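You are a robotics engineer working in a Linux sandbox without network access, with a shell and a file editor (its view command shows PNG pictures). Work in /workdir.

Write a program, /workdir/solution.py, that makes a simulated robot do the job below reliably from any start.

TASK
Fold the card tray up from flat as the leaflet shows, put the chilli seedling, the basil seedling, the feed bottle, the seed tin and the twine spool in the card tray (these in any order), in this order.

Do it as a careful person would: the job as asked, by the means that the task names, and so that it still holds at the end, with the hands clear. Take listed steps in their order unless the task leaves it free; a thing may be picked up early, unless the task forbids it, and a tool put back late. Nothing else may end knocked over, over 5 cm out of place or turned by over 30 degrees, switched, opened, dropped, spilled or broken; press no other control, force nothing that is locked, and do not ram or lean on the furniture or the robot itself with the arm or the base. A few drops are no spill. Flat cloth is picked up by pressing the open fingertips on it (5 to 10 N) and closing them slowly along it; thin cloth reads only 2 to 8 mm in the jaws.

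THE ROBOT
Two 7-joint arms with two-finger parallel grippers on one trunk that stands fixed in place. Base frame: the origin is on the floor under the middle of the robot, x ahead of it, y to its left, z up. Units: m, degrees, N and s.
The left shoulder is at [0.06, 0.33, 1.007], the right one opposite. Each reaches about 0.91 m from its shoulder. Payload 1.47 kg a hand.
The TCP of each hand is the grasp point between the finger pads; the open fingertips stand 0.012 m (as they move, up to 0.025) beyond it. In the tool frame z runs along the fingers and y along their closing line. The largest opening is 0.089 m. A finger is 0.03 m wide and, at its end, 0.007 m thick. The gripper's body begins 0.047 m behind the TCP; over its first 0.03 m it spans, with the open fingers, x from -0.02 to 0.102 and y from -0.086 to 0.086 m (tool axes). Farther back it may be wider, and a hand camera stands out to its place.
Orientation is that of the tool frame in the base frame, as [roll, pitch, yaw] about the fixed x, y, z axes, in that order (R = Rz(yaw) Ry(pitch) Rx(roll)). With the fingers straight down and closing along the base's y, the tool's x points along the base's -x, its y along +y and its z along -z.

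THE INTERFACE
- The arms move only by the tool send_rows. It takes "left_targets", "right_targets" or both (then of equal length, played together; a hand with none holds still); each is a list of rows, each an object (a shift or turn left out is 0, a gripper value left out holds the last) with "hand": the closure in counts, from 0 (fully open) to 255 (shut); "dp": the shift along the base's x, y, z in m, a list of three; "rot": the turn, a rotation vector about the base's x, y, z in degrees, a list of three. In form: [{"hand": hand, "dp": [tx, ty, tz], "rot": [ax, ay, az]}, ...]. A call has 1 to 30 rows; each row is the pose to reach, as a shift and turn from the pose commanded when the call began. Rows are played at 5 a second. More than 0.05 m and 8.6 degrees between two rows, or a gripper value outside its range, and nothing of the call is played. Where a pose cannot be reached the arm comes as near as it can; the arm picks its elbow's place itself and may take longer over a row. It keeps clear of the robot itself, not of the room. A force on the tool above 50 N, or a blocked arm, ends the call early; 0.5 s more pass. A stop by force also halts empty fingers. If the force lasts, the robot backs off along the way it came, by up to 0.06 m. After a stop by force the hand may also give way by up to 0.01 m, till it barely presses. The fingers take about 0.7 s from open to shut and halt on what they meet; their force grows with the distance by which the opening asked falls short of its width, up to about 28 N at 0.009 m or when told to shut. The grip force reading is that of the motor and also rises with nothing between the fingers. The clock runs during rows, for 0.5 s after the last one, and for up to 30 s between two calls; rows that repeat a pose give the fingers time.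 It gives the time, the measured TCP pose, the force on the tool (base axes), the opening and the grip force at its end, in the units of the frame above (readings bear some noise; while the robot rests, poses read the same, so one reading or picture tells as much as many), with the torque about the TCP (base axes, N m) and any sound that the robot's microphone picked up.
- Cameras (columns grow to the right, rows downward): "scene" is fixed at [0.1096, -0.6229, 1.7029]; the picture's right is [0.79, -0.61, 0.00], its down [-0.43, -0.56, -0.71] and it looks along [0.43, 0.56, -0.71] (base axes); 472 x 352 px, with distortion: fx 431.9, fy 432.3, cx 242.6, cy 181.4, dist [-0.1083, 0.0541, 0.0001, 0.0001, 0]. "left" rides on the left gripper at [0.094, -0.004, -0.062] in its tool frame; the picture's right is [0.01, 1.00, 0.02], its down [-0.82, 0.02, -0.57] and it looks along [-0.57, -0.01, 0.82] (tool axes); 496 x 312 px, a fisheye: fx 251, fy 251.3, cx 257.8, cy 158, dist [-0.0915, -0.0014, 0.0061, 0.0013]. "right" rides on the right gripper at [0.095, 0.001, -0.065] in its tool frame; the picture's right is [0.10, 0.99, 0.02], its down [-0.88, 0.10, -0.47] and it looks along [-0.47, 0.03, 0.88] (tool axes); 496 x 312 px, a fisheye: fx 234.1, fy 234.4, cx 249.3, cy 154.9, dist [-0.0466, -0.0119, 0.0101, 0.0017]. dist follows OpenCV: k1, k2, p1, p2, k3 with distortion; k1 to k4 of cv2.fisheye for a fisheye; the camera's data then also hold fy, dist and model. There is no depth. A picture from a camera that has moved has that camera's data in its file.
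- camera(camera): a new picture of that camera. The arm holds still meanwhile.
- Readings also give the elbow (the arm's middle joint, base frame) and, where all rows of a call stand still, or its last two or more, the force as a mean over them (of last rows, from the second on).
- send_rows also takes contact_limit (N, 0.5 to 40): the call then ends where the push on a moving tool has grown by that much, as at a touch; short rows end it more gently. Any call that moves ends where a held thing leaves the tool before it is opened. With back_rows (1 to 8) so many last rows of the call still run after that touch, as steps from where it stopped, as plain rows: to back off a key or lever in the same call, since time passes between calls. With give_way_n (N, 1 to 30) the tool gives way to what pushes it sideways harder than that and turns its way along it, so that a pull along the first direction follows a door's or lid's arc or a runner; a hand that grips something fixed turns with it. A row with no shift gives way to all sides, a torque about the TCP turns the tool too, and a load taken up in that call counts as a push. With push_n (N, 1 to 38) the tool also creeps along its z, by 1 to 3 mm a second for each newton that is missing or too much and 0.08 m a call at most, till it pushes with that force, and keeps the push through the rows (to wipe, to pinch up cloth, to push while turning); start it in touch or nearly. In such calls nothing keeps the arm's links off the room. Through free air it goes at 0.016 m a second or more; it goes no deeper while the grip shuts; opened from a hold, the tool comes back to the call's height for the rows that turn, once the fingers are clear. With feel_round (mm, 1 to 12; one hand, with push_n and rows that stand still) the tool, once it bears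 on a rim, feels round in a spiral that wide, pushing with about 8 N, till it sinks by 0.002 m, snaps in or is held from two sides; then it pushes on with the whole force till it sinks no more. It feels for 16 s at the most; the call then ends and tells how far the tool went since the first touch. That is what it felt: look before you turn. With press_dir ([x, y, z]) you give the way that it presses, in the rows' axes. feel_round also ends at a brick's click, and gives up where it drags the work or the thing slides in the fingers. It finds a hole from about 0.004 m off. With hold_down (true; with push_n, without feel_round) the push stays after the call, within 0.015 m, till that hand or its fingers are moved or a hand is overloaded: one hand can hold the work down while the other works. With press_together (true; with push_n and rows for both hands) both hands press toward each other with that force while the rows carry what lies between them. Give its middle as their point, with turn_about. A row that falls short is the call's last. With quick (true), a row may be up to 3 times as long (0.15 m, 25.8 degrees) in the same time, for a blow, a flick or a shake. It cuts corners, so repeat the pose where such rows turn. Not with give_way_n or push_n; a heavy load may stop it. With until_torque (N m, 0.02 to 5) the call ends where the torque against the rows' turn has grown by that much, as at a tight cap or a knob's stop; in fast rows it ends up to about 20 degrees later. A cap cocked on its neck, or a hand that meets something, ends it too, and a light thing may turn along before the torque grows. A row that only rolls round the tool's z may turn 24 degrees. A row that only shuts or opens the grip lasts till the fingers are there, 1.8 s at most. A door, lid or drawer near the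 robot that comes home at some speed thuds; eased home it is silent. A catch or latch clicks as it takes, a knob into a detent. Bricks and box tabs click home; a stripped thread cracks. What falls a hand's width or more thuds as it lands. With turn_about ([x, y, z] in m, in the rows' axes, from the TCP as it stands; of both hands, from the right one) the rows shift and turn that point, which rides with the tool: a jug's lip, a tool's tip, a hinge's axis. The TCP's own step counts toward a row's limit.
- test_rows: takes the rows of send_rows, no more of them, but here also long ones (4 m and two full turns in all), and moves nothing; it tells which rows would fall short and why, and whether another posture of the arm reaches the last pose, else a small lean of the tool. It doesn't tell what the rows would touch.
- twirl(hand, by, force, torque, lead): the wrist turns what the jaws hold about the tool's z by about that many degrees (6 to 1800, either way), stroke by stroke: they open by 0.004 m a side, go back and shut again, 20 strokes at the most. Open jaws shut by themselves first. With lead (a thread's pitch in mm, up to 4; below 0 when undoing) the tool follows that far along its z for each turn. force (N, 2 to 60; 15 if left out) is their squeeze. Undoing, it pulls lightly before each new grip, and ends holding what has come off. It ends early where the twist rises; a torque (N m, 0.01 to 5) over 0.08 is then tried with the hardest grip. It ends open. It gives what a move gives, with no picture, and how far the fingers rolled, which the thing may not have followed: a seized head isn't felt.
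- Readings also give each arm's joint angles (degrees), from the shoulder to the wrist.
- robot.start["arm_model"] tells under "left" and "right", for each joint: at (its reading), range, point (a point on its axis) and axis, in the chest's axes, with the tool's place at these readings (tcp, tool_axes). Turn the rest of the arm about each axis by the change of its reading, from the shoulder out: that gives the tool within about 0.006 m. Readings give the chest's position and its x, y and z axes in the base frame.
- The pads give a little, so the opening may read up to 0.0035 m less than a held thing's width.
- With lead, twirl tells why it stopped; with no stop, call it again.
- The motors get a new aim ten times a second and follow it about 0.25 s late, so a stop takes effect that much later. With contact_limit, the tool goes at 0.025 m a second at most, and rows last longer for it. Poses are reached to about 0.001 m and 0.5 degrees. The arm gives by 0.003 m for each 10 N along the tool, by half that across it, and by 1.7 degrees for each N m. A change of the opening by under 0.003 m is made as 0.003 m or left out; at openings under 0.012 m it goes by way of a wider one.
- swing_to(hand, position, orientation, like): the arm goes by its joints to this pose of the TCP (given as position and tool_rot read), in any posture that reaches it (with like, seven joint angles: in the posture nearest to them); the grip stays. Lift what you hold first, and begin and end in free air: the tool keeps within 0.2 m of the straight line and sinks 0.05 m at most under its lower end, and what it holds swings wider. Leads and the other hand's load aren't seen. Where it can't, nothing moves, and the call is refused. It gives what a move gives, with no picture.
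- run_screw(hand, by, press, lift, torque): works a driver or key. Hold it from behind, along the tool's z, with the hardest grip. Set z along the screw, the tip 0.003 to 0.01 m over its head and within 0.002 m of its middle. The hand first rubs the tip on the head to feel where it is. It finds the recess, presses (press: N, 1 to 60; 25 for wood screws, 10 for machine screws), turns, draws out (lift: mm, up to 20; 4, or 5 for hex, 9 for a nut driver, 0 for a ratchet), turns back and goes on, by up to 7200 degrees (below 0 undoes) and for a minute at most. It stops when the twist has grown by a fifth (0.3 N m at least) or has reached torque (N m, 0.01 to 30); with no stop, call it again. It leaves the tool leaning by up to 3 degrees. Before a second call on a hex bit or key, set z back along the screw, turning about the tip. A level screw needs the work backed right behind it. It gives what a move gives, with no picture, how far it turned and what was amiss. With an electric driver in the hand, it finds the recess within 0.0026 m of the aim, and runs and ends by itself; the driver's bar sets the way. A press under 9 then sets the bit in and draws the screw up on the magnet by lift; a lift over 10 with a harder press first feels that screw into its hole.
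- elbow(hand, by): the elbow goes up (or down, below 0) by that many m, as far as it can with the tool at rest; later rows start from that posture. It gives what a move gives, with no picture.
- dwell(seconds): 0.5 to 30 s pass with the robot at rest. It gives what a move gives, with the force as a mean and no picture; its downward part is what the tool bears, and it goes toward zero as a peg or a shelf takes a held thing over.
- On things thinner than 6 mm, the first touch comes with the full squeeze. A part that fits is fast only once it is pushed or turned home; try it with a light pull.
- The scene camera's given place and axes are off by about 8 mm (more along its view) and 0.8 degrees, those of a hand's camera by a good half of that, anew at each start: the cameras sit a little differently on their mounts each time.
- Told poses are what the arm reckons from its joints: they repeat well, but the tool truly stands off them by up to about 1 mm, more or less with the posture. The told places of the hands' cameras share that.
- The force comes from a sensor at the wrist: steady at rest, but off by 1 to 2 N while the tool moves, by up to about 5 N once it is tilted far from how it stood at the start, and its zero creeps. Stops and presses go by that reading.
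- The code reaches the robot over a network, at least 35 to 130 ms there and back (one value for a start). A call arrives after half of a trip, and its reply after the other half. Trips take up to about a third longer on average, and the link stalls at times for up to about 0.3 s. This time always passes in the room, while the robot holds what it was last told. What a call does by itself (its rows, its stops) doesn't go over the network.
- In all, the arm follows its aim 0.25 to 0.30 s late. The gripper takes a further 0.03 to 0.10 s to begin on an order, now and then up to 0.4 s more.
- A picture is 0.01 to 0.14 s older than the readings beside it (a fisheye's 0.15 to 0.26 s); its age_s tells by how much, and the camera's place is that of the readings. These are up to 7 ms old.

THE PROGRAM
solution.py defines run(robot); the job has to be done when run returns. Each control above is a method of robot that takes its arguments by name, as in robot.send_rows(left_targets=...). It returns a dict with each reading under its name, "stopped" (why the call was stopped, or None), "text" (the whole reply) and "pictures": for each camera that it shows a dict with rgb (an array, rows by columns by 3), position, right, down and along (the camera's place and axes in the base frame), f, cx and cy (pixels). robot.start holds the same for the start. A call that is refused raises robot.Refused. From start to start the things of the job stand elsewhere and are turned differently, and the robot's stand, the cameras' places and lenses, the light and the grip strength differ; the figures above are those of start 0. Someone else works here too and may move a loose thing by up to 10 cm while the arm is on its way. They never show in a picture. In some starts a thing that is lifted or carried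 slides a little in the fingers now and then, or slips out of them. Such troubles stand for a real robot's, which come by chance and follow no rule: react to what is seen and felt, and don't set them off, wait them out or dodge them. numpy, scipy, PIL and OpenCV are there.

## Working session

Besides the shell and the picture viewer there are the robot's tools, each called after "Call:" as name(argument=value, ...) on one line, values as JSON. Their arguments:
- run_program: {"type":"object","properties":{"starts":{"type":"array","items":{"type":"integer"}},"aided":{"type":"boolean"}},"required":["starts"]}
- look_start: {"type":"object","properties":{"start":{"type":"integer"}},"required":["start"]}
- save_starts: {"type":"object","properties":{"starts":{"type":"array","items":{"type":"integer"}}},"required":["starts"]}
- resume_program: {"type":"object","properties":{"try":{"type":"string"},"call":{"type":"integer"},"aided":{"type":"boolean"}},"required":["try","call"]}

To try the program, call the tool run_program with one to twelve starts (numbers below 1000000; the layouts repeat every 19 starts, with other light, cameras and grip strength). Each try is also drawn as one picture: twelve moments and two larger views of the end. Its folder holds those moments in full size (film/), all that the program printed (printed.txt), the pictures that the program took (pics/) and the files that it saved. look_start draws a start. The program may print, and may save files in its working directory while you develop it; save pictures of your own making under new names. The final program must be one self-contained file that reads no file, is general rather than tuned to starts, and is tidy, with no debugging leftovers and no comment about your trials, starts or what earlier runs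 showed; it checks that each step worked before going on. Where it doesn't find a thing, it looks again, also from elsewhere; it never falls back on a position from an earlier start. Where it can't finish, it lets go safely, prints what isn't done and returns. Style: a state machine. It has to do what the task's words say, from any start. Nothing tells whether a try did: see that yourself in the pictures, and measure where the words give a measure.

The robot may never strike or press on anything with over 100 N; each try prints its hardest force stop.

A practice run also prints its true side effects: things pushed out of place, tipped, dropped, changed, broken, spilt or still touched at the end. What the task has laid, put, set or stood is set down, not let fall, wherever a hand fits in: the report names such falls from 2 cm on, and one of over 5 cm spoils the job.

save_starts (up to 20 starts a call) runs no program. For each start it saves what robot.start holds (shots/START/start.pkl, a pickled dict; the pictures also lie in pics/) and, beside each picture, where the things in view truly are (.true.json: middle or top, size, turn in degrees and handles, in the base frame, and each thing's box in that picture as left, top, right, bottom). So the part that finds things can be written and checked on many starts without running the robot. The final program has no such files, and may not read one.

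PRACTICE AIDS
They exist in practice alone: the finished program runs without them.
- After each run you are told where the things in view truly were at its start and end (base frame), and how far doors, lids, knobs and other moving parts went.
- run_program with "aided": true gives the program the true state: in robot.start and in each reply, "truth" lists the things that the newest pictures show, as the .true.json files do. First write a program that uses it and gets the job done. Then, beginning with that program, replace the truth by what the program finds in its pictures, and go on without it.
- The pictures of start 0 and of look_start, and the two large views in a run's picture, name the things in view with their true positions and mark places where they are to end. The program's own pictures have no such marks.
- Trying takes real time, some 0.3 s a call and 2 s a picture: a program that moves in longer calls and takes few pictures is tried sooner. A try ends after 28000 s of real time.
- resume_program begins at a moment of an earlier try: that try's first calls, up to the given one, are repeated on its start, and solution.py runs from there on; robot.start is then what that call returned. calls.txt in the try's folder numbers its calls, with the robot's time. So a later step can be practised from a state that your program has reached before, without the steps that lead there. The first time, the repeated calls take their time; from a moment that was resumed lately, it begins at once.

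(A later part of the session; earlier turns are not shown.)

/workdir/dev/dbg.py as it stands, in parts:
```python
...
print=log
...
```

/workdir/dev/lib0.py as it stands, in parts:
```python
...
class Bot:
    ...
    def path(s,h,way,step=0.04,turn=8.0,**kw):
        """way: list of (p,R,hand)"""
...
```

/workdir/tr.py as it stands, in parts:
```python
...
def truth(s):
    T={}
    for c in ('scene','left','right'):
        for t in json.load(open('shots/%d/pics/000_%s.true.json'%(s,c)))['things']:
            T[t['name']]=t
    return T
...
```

```bash
cd /workdir && ls && ls dev src runs && cat src/00_head.py src/10_arm.py
```

```text
__pycache__
dev
pics
runs
shots
solution.py
src
start0
tr.py
v
dev:
L
cam.py
dbg.py
e1.py
e2.py
e3.py
e4.py
e5.py
e6.py
e7.py
e8.py
e9.py
f1.py
lib0.py
mk
mont.py

runs:
002_start8
003_start8
004_start8
005_start8
006_start8
007_start8
008_start8
009_start8
010_start8
011_start8
012_start8
013_start8
014_start8
015_start8
016_start8
017_start8
018_start8
019_start8
020_start8
021_start8
022_start8
023_start8
024_start8
025_start8
026_start8

src:
00_head.py
10_arm.py
"""Fold a roll-end card tray from its flat blank and pack five small things into it."""
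import math

import cv2
import numpy as np
from scipy import ndimage, optimize
from scipy.spatial.transform import Rotation

X, Y, Z = np.eye(3)
HANDS = ("left", "right")


class Trouble(Exception):
    """A step did not come out as it should."""


def sind(a):
    return np.sin(np.radians(a))


def cosd(a):
    return np.cos(np.radians(a))


def unit(v):
    v = np.asarray(v, float)
    return v / np.linalg.norm(v)


def turn(axis, degrees):
    return Rotation.from_rotvec(unit(axis) * math.radians(degrees)).as_matrix()


def turn_between(a, b):
    """The rotation vector, in degrees, that takes orientation a to b."""
    return np.degrees(Rotation.from_matrix(b @ a.T).as_rotvec())


def upright(azimuth):
    """Fingers straight down, the hand's camera toward this compass angle."""
    x = np.array([cosd(azimuth), sind(azimuth), 0.0])
    return np.column_stack([x, np.cross(-Z, x), -Z])


def leaning(rot, toward, degrees):
    """The orientation with the wrist tipped toward a level direction."""
    return turn(np.cross(Z, toward), degrees) @ rot


# ---------------------------------------------------------------- arms

OPEN = 0.089
FINGER_HALF_WIDTH = 0.015
FINGER_END = 0.006
JOINT_STIFFNESS = np.array([1500, 1500, 1000, 1000, 1000, 800, 800])  # N m per radian


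def tip_length(width):
    """How far the fingertips stand beyond the TCP: they swing on 55 mm links."""
    return math.sqrt(0.055 ** 2 - (width / 2 - 0.009) ** 2) - 0.0293


class Kinematics:
    """One arm's joint model, to judge reach and to pick elbow-up postures."""

    def __init__(self, start, hand):
        model, chest = start["arm_model"][hand], np.array(start["chest position"])
        self.at, self.range = np.radians(model["at"]), np.radians(model["range"])
        self.points = np.array(model["point"]) + chest
        self.axes = np.array([unit(a) for a in model["axis"]])
        self.cross = [np.cross(np.eye(3), a) for a in self.axes]
        self.tcp, self.rot = np.array(model["tcp"]) + chest, np.array(model["tool_axes"]).T
        self.shoulder = self.points[0]

    def forward(self, q):
        rot, shift, points, axes = np.eye(3), np.zeros(3), [], []
        for point, axis, k, d in zip(self.points, self.axes, self.cross, q - self.at):
            points.append(rot @ point + shift)
            axes.append(rot @ axis)
            step = np.eye(3) + math.sin(d) * k + (1 - math.cos(d)) * k @ k
            shift, rot = shift + rot @ (point - step @ point), rot @ step
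        return rot @ self.tcp + shift, rot @ self.rot, np.array(points), np.array(axes)

    def posture(self, pos, rot):
        """Joint angles in degrees for this pose, or None where it is out of reach."""
        wrist = pos - 0.25 * rot[:, 2] - self.shoulder
        q = np.array([self.axes[0, 2] * math.atan2(wrist[1], wrist[0]), 0.3, 0, 1.5, 0, 1.2, 0])
        centring = np.array([0, 0, 0.3, 0, 0.1, 0, 0])
        for i in range(45):
            at, at_rot, points, axes = self.forward(q)
            error = np.r_[pos - at, 0.3 * np.radians(turn_between(at_rot, rot))]
            jac = np.vstack([np.cross(axes, at - points).T, 0.3 * axes.T])
            inverse = jac.T @ np.linalg.inv(jac @ jac.T + 4e-4 * np.eye(6))
            dq = inverse @ error
            if i < 32:
                dq -= (np.eye(7) - inverse @ jac) @ (centring * q)
            q = q + dq / max(1, np.abs(dq).max() / 0.4)
            q[6] = (q[6] + math.pi) % (2 * math.pi) - math.pi
            q[:6] = np.clip(q[:6], self.range[:6, 0] + 0.03, self.range[:6, 1] - 0.03)
        return np.degrees(q) if np.linalg.norm(error) < 5e-4 else None

    def reaches(self, pos, rot, spare=0.02):
        return self.posture(pos + spare * unit((pos - self.shoulder) * [1, 1, 0]), rot) is not None


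class Arm:
    """One arm. Its places are those of the point midway between the fingertips' ends."""

    def __init__(self, rig, hand):
        self.rig, self.hand = rig, hand
        self.model = Kinematics(rig.robot.start, hand)
        self.opening = self.read("width")
        self.aim = self.tcp()
        self.crept = False

    def read(self, name):
        return self.rig.reply[f"{self.hand}_{name}"]

    def tcp(self):
        rot = Rotation.from_euler("xyz", self.read("tool_rot"), degrees=True).as_matrix()
        return np.array(self.read("position")), rot

    def force(self):
        return np.array(self.read("ft_force"))

    def tip(self):
        pos, rot = self.tcp()
        return pos + rot[:, 2] * tip_length(self.read("width"))

    def aimed_tip(self):
        return self.aim[0] + self.aim[1][:, 2] * tip_length(self.opening)

    def give(self, force):
        """How far the fingertips yield to a force: aiming that far beyond a contact exerts it."""
        _, _, points, axes = self.model.forward(np.radians(self.read("joint angles")))
        levers = np.cross(axes, self.tip() - points)
        along = self.tcp()[1][:, 2]
        return levers.T @ (levers @ force / JOINT_STIFFNESS) + 0.00015 * (force + along * (along @ force))

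    def _rows(self, way, step):
        tip, rot, width = self.aimed_tip(), self.aim[1], self.opening
        for to_tip, to_rot, to_width in way:
            to_tip = tip if to_tip is None else np.asarray(to_tip, float)
            to_rot = rot if to_rot is None else to_rot
            to_width = width if to_width is None else float(np.clip(to_width, 0, OPEN))
            spin = turn_between(rot, to_rot)
            count = max(1, math.ceil(np.linalg.norm(to_tip - tip) / step),
                        math.ceil(np.linalg.norm(spin) / 8), math.ceil(abs(to_width - width) / step))
            for part in np.arange(1, count + 1) / count:
                r = Rotation.from_rotvec(np.radians(spin) * part).as_matrix() @ rot
                w = width + (to_width - width) * part
                yield tip + (to_tip - tip) * part - r[:, 2] * tip_length(w), r, w
            tip, rot, width = to_tip, to_rot, to_width

    def follow(self, way, step=0.035, **options):
        """Go through (place, orientation, opening) points; None keeps the last. Tells why it stopped."""
        rows = list(self._rows(way, step))
        for first in range(0, len(rows), 30):
            part, targets = rows[first:first + 30], []
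            for pos, rot, width in part:
                row = {"dp": (pos - self.aim[0]).tolist(), "rot": turn_between(self.aim[1], rot).tolist()}
                if width != self.opening:
                    row["hand"], self.opening = round(255 * (1 - width / OPEN)), width
                targets.append(row)
            reply = self.rig.call("send_rows", **{self.hand + "_targets": targets}, **options)
            self.aim = part[-1][:2]
            if reply["stopped"]:
                self.aim = self.tcp()
                return reply["stopped"]
            self._reckon(options.get("press_dir"))
        return None

    def _reckon(self, pressed):
        """Keep track of the aim, which the robot moves by itself while it presses."""
        if pressed:
            creep = (self.tip() - self.give(self.force()) - self.aimed_tip()) @ pressed
            self.aim, self.crept = (self.aim[0] + creep * np.array(pressed), self.aim[1]), True
        elif np.linalg.norm(self.force()) < 1.0 and (self.crept or np.linalg.norm(self.tcp()[0] - self.aim[0]) > 0.002):
            self.aim, self.crept = self.tcp(), False

    def go(self, tip=None, rot=None, width=None, **options):
        return self.follow([(tip, rot, width)], **options)

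    def shift(self, by, **options):
        return self.go(self.aimed_tip() + by, **options)

    def swing(self, tip, rot):
        """Go by the joints, through free air, into the elbow-up posture for a pose."""
        pos = tip - rot[:, 2] * tip_length(self.opening)
        like = self.model.posture(pos, rot)
        if like is None:
            raise Trouble(f"the {self.hand} arm cannot reach {np.round(tip, 2)}")
        self.rig.call("swing_to", hand=self.hand, position=pos.tolist(), like=like.tolist(),
                      orientation=Rotation.from_matrix(rot).as_euler("xyz", degrees=True).tolist())
        self.aim = self.tcp()

    def touch_down(self, depth, force=2.0):
        """Go down gently until the fingers bear on something; gives their height there."""
        if not self.shift(-depth * Z, step=0.002, contact_limit=force):
            raise Trouble(f"the {self.hand} hand felt nothing under it")
        return self.tip()[2]

    def press(self, toward, force, way=(), rest=0, **options):
        """Keep up a push in one direction while following a way and for some rows after it."""
        return self.follow([*way] + [(None, None, None)] * rest, push_n=force, press_dir=toward.tolist(), **options)

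    def hold_down(self, force, brace=np.zeros(3)):
        """Press on what lies under the fingers, and sideways with the brace force, until moved again."""
        lead = self.give(brace - force * Z) * [1.2, 1.2, 0.6]
        self.press(-Z, force, [(self.aimed_tip() + lead, None, None)], rest=4, step=0.004, hold_down=True)

    def relax(self):
        """Take the load off the fingers without dragging what they bear on."""
        if np.linalg.norm(self.force()) > 2.5:
            self.go(self.tip(), step=0.008)


class Rig:
    """The robot and its newest readings."""

    def __init__(self, robot):
        self.robot, self.reply = robot, robot.start
        self.clicks = 0
        self.left, self.right = (Arm(self, hand) for hand in HANDS)

    def call(self, control, **arguments):
        reply = getattr(self.robot, control)(**arguments)
        if "left_position" in reply:
            self.reply = reply
        self.clicks += "click" in reply["text"].lower()
        return reply
```

```bash
cd /workdir && cat dev/dbg.py dev/f1.py dev/e9.py dev/mk dev/cam.py tr.py
```

```text
ARM= {'arm_model': {'left': {'at': [50.56, -14.46, -23.06, 117.54, -5.78, 75.85, -150.41], 'range': [[-175.0, 175.0], [-116.0, 118.0], [-175.0, 175.0], [-3.0, 181.0], [-175.0, 175.0], [-95.0, 178.0], [-175.0, 175.0]], 'point': [[0.06, 0.33, 0.0], [0.06, 0.33, 0.0], [0.0135, 0.3865, 0.2837], [0.0591, 0.3635, 0.2958], [0.3682, 0.1971, 0.287], [0.3682, 0.1971, 0.287], [0.4344, 0.1595, 0.1901]], 'axis': [[0.0, 0.0, -1.0], [0.7723, 0.6353, 0.0], [0.1587, -0.1929, -0.9683], [0.4696, 0.8774, -0.0978], [-0.8435, 0.4786, 0.2439], [0.4935, 0.8698, -0.0002], [-0.0004, 0.0004, 1.0]], 'slides': [False, False, False, False, False, False, False], 'tcp': [0.4344, 0.1595, 0.0403], 'tool_axes': [[-1.0, -0.0003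, -0.0004], [-0.0003, 1.0, -0.0004], [0.0004, -0.0004, -1.0]]}, 'right': {'at': [-30.99, 8.5, -9.66, 104.61, 1.54, 67.05, 138.81], 'range': [[-175.0, 175.0], [-116.0, 118.0], [-175.0, 175.0], [-3.0, 181.0], [-175.0, 175.0], [-95.0, 178.0], [-175.0, 175.0]], 'point': [[0.06, -0.33, 0.0], [0.06, -0.33, 0.0], [0.0971, -0.3523, 0.2898], [0.1365, -0.3862, 0.2821], [0.398, -0.612, 0.2197], [0.398, -0.612, 0.2197], [0.4552, -0.662, 0.1227]], 'axis': [[0.0, 0.0, 1.0], [0.5149, 0.8573, 0.0], [0.1267, -0.0761, 0.989], [0.6499, 0.7596, -0.0248], [0.6932, -0.6058, -0.3905], [0.658, 0.753, -0.0001], [-0.0005, 0.0003, -1.0]], 'slides': [False, False, False, False, False, False, False], 'tcp': [0.4551, -0.662, -0.0271], 'tool_axes': [[-1.0, -0.0008, 0.0005], [-0.0008, 1.0, 0.0003], [-0.0005, 0.0003, -1.0]]}}, 'chest position': [-0.0, -0.0002, 1.0071]}
import pickle, traceback
np.set_printoptions(precision=4,suppress=True,linewidth=200)
_log=open('log.txt','w'); _full=open('full.txt','w'); TR={}; NC=[0]
def log(*a):
    s=' '.join(str(x) for x in a)+'\n'; _log.write(s); _log.flush(); _full.write('## '+s)
print=log
def _note(rep):
    for t in rep.get('truth') or []: TR[t['name']]=t
def angles():
    return ' '.join('%s=%.0f'%(''.join(w[0] for w in n.split()[2:]),t['now']) for n,t in sorted(TR.items()) if abs(t.get('now',0))>1.5)
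def tinfo():
    t=TR.get('card tray',{}); return '%s %s %s t%s'%(angles(),t.get('centre'),t.get('yaw'),t.get('tilt'))
_call=Rig.call
def _dcall(self,control,**a):
    rep=_call(self,control,**a); _note(rep); NC[0]+=1
    extra=[l for l in rep['text'].split('\n') if not l.startswith(('left','right','chest','clock','stops so far'))]
    h='left' if 'left_targets' in a or a.get('hand')=='left' or a.get('camera')=='left' else 'right'
    r=self.reply
    _full.write('%d %s %s t=%s p%s F%s w%s g%s q%s | %s %s\n'%(NC[0],control,h,r['clock'],getattr(self,h).tip(),r[h+'_ft_force'],r[h+'_width'],r[h+'_finger_force'],np.round(r[h+'_joint angles']).astype(int),tinfo(),extra if control!='camera' else ''));_full.flush()
    if control=='camera':
        pickle.dump({'pic':rep['pictures'][a['camera']],'cam':a['camera'],'truth':rep.get('truth'),'reply':{k:v for k,v in r.items() if k!='pictures'}},open('p%03d.pkl'%NC[0],'wb'))
    elif extra and 'as much as was asked' not in extra[0]: log('  [%d]'%NC[0],h,[e[:220] for e in extra])
    return rep
Rig.call=_dcall
def st(arm,tag=''):
    log('[%d]'%NC[0],tag,arm.hand[0],arm.tip(),'F',arm.force(),'w',arm.read('width'),'|',tinfo())
def devrig(robot,n0=0):
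    NC[0]=n0
    if 'arm_model' not in robot.start: robot.start.update(ARM)
    if 'left_position' not in robot.start:
        robot.start.update(robot.dwell(seconds=0.5)); NC[0]+=1
    _note(robot.start); g=Rig(robot)
    for a in (g.left,g.right):
        if np.linalg.norm(a.force())>2: a.aim=(a.aim[0]-a.give(a.force()),a.aim[1]); a.crept=True
    return g
class TT:
    def __init__(s,h,z0): s.h=h; s.z0=z0; s.update()
    def update(s):
        t=TR['card tray']; s.L,s.W=t['size'][:2]; s.yaw=t['yaw']+90; s.o=np.array([*t['centre'][:2],s.z0]); s.R=turn(Z,s.yaw); s.x,s.y=s.R[:,0],s.R[:,1]
    def at(s,x,y,z): return s.o+s.R@[x,y,z]
    def loc(s,p): return s.R.T@(p-s.o)
def rise(arm,t,z=0.1):
    arm.relax(); p=arm.tip(); arm.go([p[0],p[1],max(p[2],t.z0+z)])

def hold(arm,t,x,y,force,lean=14,brace=np.zeros(3)):
    s=1 if arm.hand=='left' else -1
    R=leaning(upright(t.yaw+90*s),s*t.y,lean)
    rise(arm,t)
    arm.follow([(t.at(x,y,0.1),R,0),(t.at(x,y,0.013),None,None)]); arm.touch_down(0.02); arm.hold_down(force,brace); st(arm,'hold'); t.update()
def away(arm,t):
    s=1 if arm.hand=='left' else -1
    arm.relax(); p=arm.tip(); arm.follow([([p[0],p[1],t.z0+0.13],None,None),(t.at(0,s*0.17,0.14),upright(t.yaw+90*s),None)]); t.update()
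def lift_edge(arm,t,hinge,out,R,length,top,N,half=FINGER_END,cuts=(0,20,40,60,80,100)):
    e=hinge+out*(length+half+0.007)
    rise(arm,t); arm.follow([(e+0.1*Z,R,0),(e+0.006*Z,None,None)]); z=arm.touch_down(0.02)
    if z>t.z0+0.0015: raise Trouble('on card')
    arm.press(-Z,4,[(None,None,None)]*2+[(arm.aimed_tip()-out*0.011,None,None)],step=0.002); st(arm,'  in')
    arm.press(-out,N,[(arm.aimed_tip()+arm.give(arm.force()-5*Z-N*out),None,None)],rest=4,step=0.003); st(arm,f'  load {turn_between(R,arm.tcp()[1])}')
    cuts=[a for a in cuts if a<top]+[top]
    D=lambda a:length*(out*cosd(a)+Z*sind(a))
    for a0,a1 in zip(cuts,cuts[1:]):
        p=arm.aimed_tip()
        way=[(p+D(a)-D(a0),None,None) for a in np.arange(a0+5,a1+.1,5)]
        arm.press(-unit(D(a0 and a0+8)),N,way)
        st(arm,f'  lift {a1}')
        if a1<=20 and arm.force()@out<1.5: raise Trouble('slip')
    arm.shift(0.04*Z+0.01*out,step=0.008); st(arm,'released'); t.update()
def overfold(arm,t,s,y,top,wait=0,r=0.042):
    def P(a): return t.at(s*(t.W/2+r*cosd(a)+0.0015*sind(a)+FINGER_END),y,0.0015+r*sind(a)-0.0015*cosd(a))
    rise(arm,t,0.08); e=t.W/2+t.h+0.015
    arm.follow([(t.at(s*e,y,0.08),None,None),(t.at(s*e,y,0.01),None,None)])
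    arm.follow([(t.at(s*(t.W/2+0.011+t.h*cosd(a)),y,t.h*sind(a)-0.018),None,None) for a in range(30,90,10)]+[(P(a),None,None) for a in range(90,top+1,5)],step=0.012); st(arm,f'over {top}')
    if wait: arm.rig.call('dwell',seconds=wait); st(arm,'  held')
    arm.follow([(P(a),None,None) for a in range(top,89,-10)]+[(t.at(s*(t.W/2+0.04),y,0.04),None,None)],step=0.01); st(arm,'  free'); t.update()
def ear(arm,t,s,e,z=0.022,w=0.06):
    R=leaning(upright(t.yaw+90*e),e*t.y,8); hy=t.L/2-0.003
    def P(x,y,w=None,dz=0): return (t.at(s*(t.W/2+x-(w or W0)/2),e*(hy+y),z+dz),R,w or W0)
    W0=0.035
    rise(arm,t,0.08)
    arm.follow([P(0.06,0.036,0.075,0.06),P(0.06,0.036,0.075)]); st(arm,'astride')
    arm.follow([P(0.0,0.042),P(-0.015,0.046),P(-0.028,0.04)],step=0.012); st(arm,'ear 50')
    arm.follow([P(-0.04,0.015),P(-0.042,-0.01),P(-0.032,-0.028),P(-0.014,-0.033),(None,None,None)],step=0.012); st(arm,'ear 170')
    arm.follow([P(-0.032,-0.028),P(-0.042,-0.01),P(-0.04,0.024),P(-0.04,0.024,dz=0.06)],step=0.01); st(arm,'  free'); t.update()
def square(arm,t,s,e,w=0.04):
    R=leaning(upright(t.yaw+90*e),e*t.y,8)
    def P(x,z): return (t.at(s*(t.W/2+x-w/2),e*(t.L/2-0.04),z),R,w)
    arm.follow([P(0.022,0.08),P(0.022,0.04),P(0.01,0.04)])
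    arm.follow([P(-0.006,0.04)],step=0.002,contact_limit=2); st(arm,f'square {s*t.loc(arm.tip())[0]+w/2-t.W/2:.4f}')
    arm.follow([P(0.015,0.04),P(0.015,0.08)],step=0.008); st(arm,'  free'); t.update()
def raise_end(arm,t,e):
    R0=upright(t.yaw); out=e*t.y; H=t.h+0.0012; l=t.h+0.004
    def O(u,z,lean,w): return (t.at(0,e*(t.L/2-u-w/2*cosd(lean)),z+w/2*sind(lean)),leaning(R0,out,lean),w)
    lift_edge(arm,t,t.at(0,e*(t.L/2+H),0),out,R0,l,50,11,cuts=(0,20,35))
    arm.follow([O(-H-l+0.003,0.07,30,0.05),O(-H-l+0.003,0.006,30,0.05)]); st(arm,'beside')
    def G(row,tilt,lean,w,depth): return O(-H*cosd(row)-l*cosd(tilt)+depth*sind(lean)-0.0015,H*sind(row)+l*sind(tilt)-depth*cosd(lean),lean,w)
    arm.follow([G(3,32,30,0.045,0.024),G(8,45,30,0.035,0.024),G(14,55,30,0.02,0.024),G(18,60,30,0,0.024),(None,None,None)],step=0.007); st(arm,'pinched')
    for a0,a1 in ((18,42),(42,66),(66,90)):
        arm.follow([G(a,max(a,60),90-max(a,60),0,0.024) for a in range(a0+6,a1+1,6)]); st(arm,f'  raise {a1}')
    arm.go(t.at(0,e*(t.L/2+0.03),0.10),None,0.05,step=0.008); arm.shift(0.04*Z); st(arm,'  free'); t.update()
def roll(arm,t,e,w=0.024,rad=0.018):
    R0=upright(t.yaw); out=e*t.y; h=t.h
    def O(u,z,lean,w): return (t.at(0,e*(t.L/2-u-w/2*cosd(lean)),z+w/2*sind(lean)),leaning(R0,out,lean),w)
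    def I(u,z,lean,w): return O(u-w*cosd(lean),z-w*sind(lean),lean,w)
    arm.follow([I(-0.11,0.13,0,0),I(-0.11,0.055,0,0)]); st(arm,'behind')
    arm.follow([I(-0.055,0.065,15,0),I(-0.025,h+0.018,25,0)],step=0.01); st(arm,' up')
    for a in range(0,111,22):
        arm.follow([I(-0.002+rad*sind(a),h+0.002+rad*cosd(a),25,w)],step=0.005); st(arm,f' wipe {a}')
    arm.rig.call('camera',camera=arm.hand)
    arm.follow([O(-0.002,h-0.020,12,w)],step=0.005); st(arm,' B')
    arm.follow([O(-0.002,h-0.028,0,w)],step=0.005); st(arm,' C')
    arm.follow([O(-0.002,h-0.04,0,0.018)],step=0.005); st(arm,' D')
    arm.follow([O(-0.0015,h-0.04,0,0.009)],step=0.005); st(arm,' E')
    arm.go(width=0.0); st(arm,' F'); arm.rig.call('camera',camera=arm.hand)
    arm.go(width=0.03); st(arm,' open'); rise(arm,t,0.13); st(arm,' free'); t.update()
def run(robot):
  try:
    g=devrig(robot); l,r=g.left,g.right
    t=TT(0.056,TR['card tray']['foot_top_z'][0])
    R=upright(t.yaw+20)
    l.swing(t.at(0,0,0.15),R); g.call('camera',camera='left')
    l.go(t.at(0,0,0.012)); l.touch_down(0.02); l.hold_down(12); st(l,'hold')
    p0=l.aimed_tip(); d=np.array([0.53,0.24,0])-t.o*[1,1,0]; a=-t.yaw
    for i in range(1,5):
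        l.press(-Z,12,[(p0+d*i/4,turn(Z,a*i/4)@R,None)],step=0.005); st(l,f'drag {i}')
    p0=l.aimed_tip(); R=l.aim[1]
    for k in range(2):
        l.press(-Z,12,[(p0+0.015*np.array([sind(b),cosd(b)-1,0]),turn(Z,-a*0.5*(k+b/360))@R,None) for b in range(20,361,20)]); st(l,f'circle {k}')
    R=l.aim[1]
    l.press(-Z,12,[(None,turn(Z,a*b/10)@R,None) for b in range(1,11)]); st(l,f'pure')
    l.relax(); l.shift(0.1*Z); st(l,'free')
  except Exception: log(traceback.format_exc())
#!/bin/bash
cd /workdir; cat src/[0-8]*.py dev/dbg.py "$@" > solution.py; python3 -m py_compile solution.py
import numpy as np, cv2
def project(c,P):
    d=np.asarray(P,float)-c['position']
    x,y,z=d@c['right'],d@c['down'],d@c['along']; k=c['dist']
    if c['model']=='fisheye':
        r=np.hypot(x,y)+1e-12; t=np.arctan2(r,z); t2=t*t
        s=t*(1+t2*(k[0]+t2*(k[1]+t2*(k[2]+t2*k[3]))))/r; u,v=x*s,y*s; ok=t<1.15
    else:
        zz=np.maximum(z,1e-3);x,y=x/zz,y/zz; r2=x*x+y*y; s=1+r2*(k[0]+r2*(k[1]+r2*k[4]))
        u=x*s+2*k[2]*x*y+k[3]*(r2+2*x*x); v=y*s+k[2]*(r2+2*y*y)+2*k[3]*x*y; ok=(z>0)&(r2<1.2)
    return np.where(ok,c['f']*u+c['cx'],-9),np.where(ok,c['fy']*v+c['cy'],-9)
def ortho(c,z,x0=0.1,x1=1.1,y0=-0.45,y1=0.65,res=0.003):
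    xs=np.arange(x1,x0,-res); ys=np.arange(y1,y0,-res)
    Yg,Xg=np.meshgrid(ys,xs); u,v=project(c,np.dstack([Xg,Yg,Xg*0+z]))
    return cv2.remap(c['rgb'],u.astype('f4'),v.astype('f4'),cv2.INTER_LINEAR)
import json,pickle,numpy as np
def truth(s):
    T={}
    for c in ('scene','left','right'):
        for t in json.load(open('shots/%d/pics/000_%s.true.json'%(s,c)))['things']:
            T[t['name']]=t
    return T
def start(s): return pickle.load(open('shots/%d/start.pkl'%s,'rb'))
```

```bash
cd /workdir && cat > dev/layouts.py <<'E'
import sys; sys.path.insert(0,'/workdir')
import tr, numpy as np
for s in range(19):
    T=tr.truth(s); t=T['card tray']
    b=T.get('parts board',{}); l=T.get('leaflet',{})
    its=[T.get(n,{}).get('centre') for n in ('chilli seedling','basil seedling','feed bottle','seed tin','twine spool')]
    print(s,'tray',t['centre'][:2],t['yaw'],t['size'][:2],'board',b.get('centre',[0,0])[:2],b.get('yaw'),'leaf',l.get('centre',[0,0])[:2],l.get('yaw'))
    print('     ',[i and i[:2] for i in its])
E
python3 dev/layouts.py; python3 -c "
import tr,json
T=tr.truth(0)
for n in T: print(json.dumps(T[n]))"
```

```text
0 tray [0.674, 0.212] -115.0 [0.232, 0.129] board [0, 0] None leaf [0, 0] None
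      [[0.533, -0.104], [0.546, -0.194], [0.67, -0.109], [0.594, -0.126], [0.62, -0.201]]
1 tray [0.554, 0.18] -68.0 [0.216, 0.143] board [0.527, -0.145] -106.0 leaf [0, 0] None
      [[0.469, -0.092], [0.483, -0.175], [0.627, -0.139], [0.551, -0.114], [0.555, -0.198]]
2 tray [0.44, 0.212] -54.0 [0.216, 0.133] board [0.432, -0.153] -93.0 leaf [0, 0] None
      [[0.353, -0.123], [0.399, -0.187], [0.503, -0.124], [0.438, -0.13], [0.485, -0.197]]
3 tray [0.437, 0.192] -134.0 [0.223, 0.131] board [0.431, -0.117] -108.0 leaf [0, 0] None
      [[0.375, -0.056], [0.385, -0.135], [0.53, -0.12], [0.439, -0.091], [0.454, -0.157]]
4 tray [0.411, 0.266] -101.0 [0.218, 0.12] board [0.449, -0.099] -103.0 leaf [0, 0] None
      [[0.387, -0.046], [0.395, -0.137], [0.545, -0.084], [0.463, -0.075], [0.493, -0.156]]
5 tray [0.66, 0.167] -101.0 [0.229, 0.135] board [0.501, -0.144] -94.0 leaf [0, 0] None
      [[0.426, -0.117], [0.448, -0.182], [0.591, -0.119], [0.519, -0.107], [0.553, -0.185]]
6 tray [0.51, 0.192] -52.0 [0.235, 0.136] board [0.543, -0.175] -86.0 leaf [0, 0] None
      [[0.461, -0.132], [0.499, -0.217], [0.634, -0.126], [0.552, -0.135], [0.603, -0.198]]
7 tray [0.442, 0.23] -88.0 [0.231, 0.134] board [0.448, -0.139] -94.0 leaf [0, 0] None
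      [[0.377, -0.113], [0.391, -0.175], [0.537, -0.118], [0.449, -0.099], [0.484, -0.169]]
8 tray [0.506, 0.206] -90.0 [0.211, 0.145] board [0.548, -0.161] -81.0 leaf [0, 0] None
      [[0.479, -0.139], [0.512, -0.209], [0.617, -0.101], [0.547, -0.115], [0.586, -0.198]]
9 tray [0.573, 0.201] -127.0 [0.233, 0.147] board [0.553, -0.167] -98.0 leaf [0, 0] None
      [[0.494, -0.121], [0.51, -0.192], [0.622, -0.137], [0.551, -0.135], [0.582, -0.218]]
10 tray [0.405, 0.165] -84.0 [0.239, 0.139] board [0.425, -0.165] -76.0 leaf [0, 0] None
      [[0.342, -0.158], [0.407, -0.219], [0.479, -0.102], [0.433, -0.132], [0.489, -0.196]]
11 tray [0.545, 0.212] -113.0 [0.239, 0.13] board [0, 0] None leaf [0, 0] None
      [[0.473, -0.094], [0.51, -0.156], [0.621, -0.106], [0.547, -0.108], [0.6, -0.172]]
12 tray [0.4, 0.183] -86.0 [0.237, 0.129] board [0.487, -0.138] -77.0 leaf [0, 0] None
      [[0.399, -0.122], [0.451, -0.193], [0.555, -0.071], [0.484, -0.112], [0.531, -0.174]]
13 tray [0.363, 0.24] -112.0 [0.229, 0.14] board [0.448, -0.109] -88.0 leaf [0, 0] None
      [[0.363, -0.068], [0.4, -0.149], [0.537, -0.066], [0.442, -0.082], [0.495, -0.152]]
14 tray [0.404, 0.235] -103.0 [0.228, 0.127] board [0.467, -0.125] -91.0 leaf [0, 0] None
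      [[0.385, -0.088], [0.441, -0.162], [0.536, -0.095], [0.472, -0.077], [0.522, -0.168]]
15 tray [0.555, 0.192] -114.0 [0.204, 0.144] board [0.501, -0.139] -86.0 leaf [0, 0] None
      [[0.434, -0.116], [0.478, -0.186], [0.568, -0.1], [0.515, -0.099], [0.539, -0.162]]
16 tray [0.466, 0.203] -103.0 [0.199, 0.13] board [0.432, -0.151] -98.0 leaf [0, 0] None
      [[0.361, -0.097], [0.378, -0.192], [0.517, -0.126], [0.433, -0.112], [0.466, -0.192]]
17 tray [0.577, 0.19] -74.0 [0.237, 0.146] board [0.604, -0.147] -80.0 leaf [0, 0] None
      [[0.51, -0.128], [0.564, -0.199], [0.688, -0.088], [0.588, -0.118], [0.647, -0.173]]
18 tray [0.557, 0.212] -55.0 [0.212, 0.135] board [0.588, -0.152] -80.0 leaf [0, 0] None
      [[0.516, -0.129], [0.559, -0.211], [0.67, -0.111], [0.597, -0.107], [0.648, -0.189]]
{"name": "card tray", "centre": [0.674, 0.212, 0.742], "size": [0.232, 0.129, 0.003], "yaw": -115.0, "tilt": 0, "foot_top_z": [0.74, 0.743], "box": [468, 189, 499, 240]}
{"name": "chilli seedling", "centre": [0.533, -0.104, 0.788], "size": [0.038, 0.039, 0.079], "yaw": -71.0, "tilt": 0, "foot_top_z": [0.748, 0.827], "box": [464, 172, 494, 212]}
{"name": "card tray inside", "top": [0.677, 0.211, 0.743], "size": [0.188, 0.102], "yaw": -115.0}
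{"name": "basil seedling", "centre": [0.546, -0.194, 0.788], "size": [0.038, 0.039, 0.079], "yaw": -173.0, "tilt": 0, "foot_top_z": [0.748, 0.827], "box": [444, 175, 476, 218]}
{"name": "feed bottle", "centre": [0.67, -0.109, 0.787], "size": [0.033, 0.033, 0.077], "yaw": 93.0, "tilt": 0, "foot_top_z": [0.748, 0.825], "box": [440, 216, 467, 252]}
{"name": "seed tin", "centre": [0.594, -0.126, 0.768], "size": [0.038, 0.038, 0.04], "yaw": -28.0, "tilt": 0, "foot_top_z": [0.748, 0.788], "box": [451, 194, 471, 220]}
{"name": "twine spool", "centre": [0.62, -0.201, 0.774], "size": [0.039, 0.039, 0.052], "yaw": 152.0, "tilt": 0, "foot_top_z": [0.748, 0.8], "box": [428, 201, 455, 234]}
{"name": "card tray right front ear", "centre": [0.532, 0.122, 0.742], "handles": [[0.526, 0.098, 0.742]], "moves": "turns", "axis": [-0.91, 0.42, 0.0], "pivot": [0.542, 0.149, 0.742], "now": 0.0, "shut_open": [90.0, 0.0], "box": [494, 174, 500, 190]}
{"name": "card tray front wall", "centre": [0.59, 0.251, 0.742], "moves": "turns", "axis": [0.42, 0.91, 0.0], "pivot": [0.615, 0.239, 0.742], "now": 0.0, "shut_open": [90.0, 0.0], "box": [495, 186, 499, 198]}
{"name": "card tray right outer wall", "centre": [0.614, 0.081, 0.742], "moves": "turns", "axis": [-0.91, 0.42, 0.0], "pivot": [0.625, 0.107, 0.742], "now": 0.0, "shut_open": [90.0, 0.0], "box": [468, 182, 497, 221]}
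{"name": "card tray right wall top", "centre": [0.601, 0.053, 0.742], "moves": "turns", "axis": [-0.91, 0.42, 0.0], "pivot": [0.602, 0.057, 0.742], "now": 0.0, "shut_open": [90.0, 0.0], "box": [470, 184, 493, 215]}
{"name": "card tray right inner wall", "centre": [0.588, 0.026, 0.742], "handles": [[0.58, 0.008, 0.742]], "moves": "turns", "axis": [-0.91, 0.42, 0.0], "pivot": [0.599, 0.05, 0.742], "now": 0.0, "shut_open": [90.0, 0.0], "box": [467, 177, 494, 215]}
{"name": "card tray right back ear", "centre": [0.697, 0.046, 0.742], "handles": [[0.683, 0.025, 0.742]], "moves": "turns", "axis": [-0.91, 0.42, 0.0], "pivot": [0.711, 0.071, 0.742], "now": 0.0, "shut_open": [90.0, 0.0], "box": [459, 215, 473, 233]}
{"name": "seed cloth", "centre": [0.708, -0.396, 0.765], "corners": [[0.649, -0.428, 0.748], [0.794, -0.435, 0.741], [0.77, -0.363, 0.754], [0.617, -0.353, 0.754]], "top_z": 0.814, "own_corners": [[0.617, -0.353, 0.754], [0.682, -0.398, 0.741], [0.794, -0.435, 0.741], [0.711, -0.355, 0.779]], "lies_open": 0.14, "box": [340, 212, 396, 275]}
{"name": "card tray left front ear", "centre": [0.651, 0.379, 0.742], "handles": [[0.665, 0.399, 0.742]], "moves": "turns", "axis": [0.91, -0.42, 0.0], "pivot": [0.637, 0.354, 0.742], "now": 0.0, "shut_open": [90.0, 0.0]}
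{"name": "card tray back wall", "centre": [0.758, 0.174, 0.742], "moves": "turns", "axis": [-0.42, -0.91, 0.0], "pivot": [0.733, 0.185, 0.742], "now": 0.0, "shut_open": [90.0, 0.0], "box": [457, 215, 485, 250]}
```

Call:
run_program(starts=[0,6], aided=true)

```text
start 0: the program ran to its end; ended at 32 s after 14 calls; force stops 0; side effects: none; picture: runs/027_start0/film.png
truly, at the start (base frame, m): card tray middle [0.674, 0.212, 0.742], turned -115.0 degrees; chilli seedling middle [0.533, -0.104, 0.788], turned -71.0 degrees; card tray inside top [0.677, 0.211, 0.743], turned -115.0 degrees; basil seedling middle [0.546, -0.194, 0.788], turned -173.0 degrees; feed bottle middle [0.67, -0.109, 0.787], turned 93.0 degrees; seed tin middle [0.594, -0.126, 0.768], turned -28.0 degrees; twine spool middle [0.62, -0.201, 0.774], turned 152.0 degrees; card tray right front ear middle [0.532, 0.122, 0.742], turned to 0.0 degrees (shut 90.0, open 0.0); card tray front wall middle [0.59, 0.251, 0.742], turned to 0.0 degrees (shut 90.0, open 0.0); card tray right outer wall middle [0.614, 0.081, 0.742], turned to 0.0 degrees (shut 90.0, open 0.0); card tray right wall top middle [0.601, 0.053, 0.742], turned to 0.0 degrees (shut 90.0, open 0.0); card tray right inner wall middle [0.588, 0.026, 0.742], turned to 0.0 degrees (shut 90.0, open 0.0); card tray right back ear middle [0.697, 0.046, 0.742], turned to 0.0 degrees (shut 90.0, open 0.0); seed cloth middle [0.708, -0.396, 0.765], its own corners [[0.617, -0.353, 0.754], [0.682, -0.398, 0.741], [0.794, -0.435, 0.741], [0.711, -0.355, 0.779]], 14% lying open; card tray left front ear middle [0.651, 0.379, 0.742], turned to 0.0 degrees (shut 90.0, open 0.0); card tray back wall middle [0.758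, 0.174, 0.742], turned to 0.0 degrees (shut 90.0, open 0.0)
truly, at the end (base frame, m): card tray middle [0.536, 0.236, 0.742], turned -110.0 degrees; chilli seedling middle [0.533, -0.104, 0.788], turned -71.0 degrees; card tray inside top [0.54, 0.234, 0.743], turned -110.0 degrees; basil seedling middle [0.546, -0.194, 0.788], turned -173.0 degrees; feed bottle middle [0.67, -0.109, 0.787], turned 93.0 degrees; seed tin middle [0.594, -0.126, 0.768], turned -28.0 degrees; twine spool middle [0.62, -0.201, 0.774], turned 152.0 degrees; card tray front wall middle [0.45, 0.268, 0.742], turned to 0.0 degrees (shut 90.0, open 0.0); card tray back wall middle [0.623, 0.204, 0.742], turned to 0.1 degrees (shut 90.0, open 0.0); card tray left outer wall middle [0.586, 0.371, 0.742], turned to 0.1 degrees (shut 90.0, open 0.0); card tray right outer wall middle [0.487, 0.1, 0.742], turned to 0.0 degrees (shut 90.0, open 0.0); card tray left front ear middle [0.5, 0.4, 0.742], turned to 0.1 degrees (shut 90.0, open 0.0); card tray right front ear middle [0.402, 0.134, 0.742], turned to 0.0 degrees (shut 90.0, open 0.0); card tray left back ear middle [0.671, 0.337, 0.742], turned to 0.0 degrees (shut 90.0, open 0.0); card tray left wall top middle [0.597, 0.4, 0.742], turned to 0.0 degrees (shut 90.0, open 0.0); card tray right back ear middle [0.573, 0.071, 0.742], turned to 0.0 degrees (shut 90.0, open 0.0)
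truly, parts that move: card tray right front ear turns from 90 (shut) to 0 (open) degrees: 0 at the start, 0 to 0 on the way, 0 at the end; card tray front wall turns from 90 (shut) to 0 (open) degrees: 0 at the start, 0 to 0 on the way, 0 at the end; card tray right outer wall turns from 90 (shut) to 0 (open) degrees: 0 at the start, 0 to 0.1 on the way, 0 at the end; card tray right wall top turns from 90 (shut) to 0 (open) degrees: 0 at the start, 0 to 0 on the way, -0 at the end; card tray right inner wall turns from 90 (shut) to 0 (open) degrees: 0 at the start, 0 to 0 on the way, 0 at the end; card tray right back ear turns from 90 (shut) to 0 (open) degrees: 0 at the start, 0 to 0 on the way, 0 at the end; card tray left front ear turns from 90 (shut) to 0 (open) degrees: 0 at the start, 0 to 0.1 on the way, 0.1 at the end; card tray back wall turns from 90 (shut) to 0 (open) degrees: 0 at the start, 0 to 0.1 on the way, 0.1 at the end

start 6: the program ran to its end; ended at 27 s after 14 calls; force stops 0; side effects: none; picture: runs/027_start6/film.png
truly, at the start (base frame, m): card tray middle [0.51, 0.192, 0.739], turned -52.0 degrees; chilli seedling middle [0.461, -0.132, 0.783], turned -114.0 degrees; card tray inside top [0.513, 0.194, 0.741], turned -52.0 degrees; basil seedling middle [0.499, -0.217, 0.783], turned -3.0 degrees; feed bottle middle [0.634, -0.126, 0.786], turned 82.0 degrees; seed tin middle [0.552, -0.135, 0.766], turned -23.0 degrees; twine spool middle [0.603, -0.198, 0.769], turned -117.0 degrees; parts board middle [0.543, -0.175, 0.742], turned -86.0 degrees; card tray left outer wall middle [0.421, 0.306, 0.739], turned to 0.0 degrees (shut 90.0, open 0.0); card tray left front ear middle [0.347, 0.247,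 0.739], turned to 0.0 degrees (shut 90.0, open 0.0); card tray left wall top middle [0.401, 0.331, 0.739], turned to 0.0 degrees (shut 90.0, open 0.0); card tray front wall middle [0.434, 0.133, 0.739], turned to 0.0 degrees (shut 90.0, open 0.0); card tray left inner wall middle [0.383, 0.355, 0.739], turned to 0.0 degrees (shut 90.0, open 0.0); card tray right front ear middle [0.524, 0.02, 0.739], turned to 0.0 degrees (shut 90.0, open 0.0); card tray left back ear middle [0.496, 0.364, 0.739], turned to 0.0 degrees (shut 90.0, open 0.0); card tray back wall middle [0.586, 0.251, 0.739], turned to 0.0 degrees (shut 90.0, open 0.0)
truly, at the end (base frame, m): card tray middle [0.515, 0.212, 0.739], turned -44.0 degrees; chilli seedling middle [0.461, -0.132, 0.783], turned -114.0 degrees; card tray inside top [0.518, 0.215, 0.741], turned -44.0 degrees; basil seedling middle [0.499, -0.217, 0.783], turned -3.0 degrees; feed bottle middle [0.634, -0.126, 0.786], turned 82.0 degrees; seed tin middle [0.552, -0.135, 0.766], turned -23.0 degrees; twine spool middle [0.603, -0.198, 0.769], turned -117.0 degrees; card tray back wall middle [0.582, 0.281, 0.74], turned to 0.0 degrees (shut 90.0, open 0.0); card tray front wall middle [0.449, 0.143, 0.74], turned to 0.0 degrees (shut 90.0, open 0.0); card tray left outer wall middle [0.41, 0.313, 0.74], turned to 0.0 degrees (shut 90.0, open 0.0); card tray left back ear middle [0.477, 0.38, 0.74], turned to 0.0 degrees (shut 90.0, open 0.0); card tray right outer wall middle [0.62, 0.111, 0.74], turned to 0.1 degrees (shut 90.0, open 0.0); card tray right back ear middle [0.685, 0.18, 0.74], turned to 0.0 degrees (shut 90.0, open 0.0); card tray left wall top middle [0.388, 0.334, 0.74], turned to -0.0 degrees (shut 90.0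, open 0.0); card tray left front ear middle [0.346, 0.244, 0.74], turned to 0.0 degrees (shut 90.0, open 0.0); card tray right wall top middle [0.642, 0.09, 0.74], turned to -0.0 degrees (shut 90.0, open 0.0)
truly, parts that move: card tray left outer wall turns from 90 (shut) to 0 (open) degrees: 0 at the start, 0 to 0 on the way, 0 at the end; card tray left front ear turns from 90 (shut) to 0 (open) degrees: 0 at the start, 0 to 0 on the way, 0 at the end; card tray left wall top turns from 90 (shut) to 0 (open) degrees: 0 at the start, 0 to 0 on the way, -0 at the end; card tray front wall turns from 90 (shut) to 0 (open) degrees: 0 at the start, 0 to 0 on the way, 0 at the end; card tray left inner wall turns from 90 (shut) to 0 (open) degrees: 0 at the start, 0 to 0 on the way, 0 at the end; card tray right front ear turns from 90 (shut) to 0 (open) degrees: 0 at the start, 0 to 0 on the way, 0 at the end; card tray left back ear turns from 90 (shut) to 0 (open) degrees: 0 at the start, 0 to 0 on the way, 0 at the end; card tray back wall turns from 90 (shut) to 0 (open) degrees: 0 at the start, 0 to 0 on the way, 0 at the end
```

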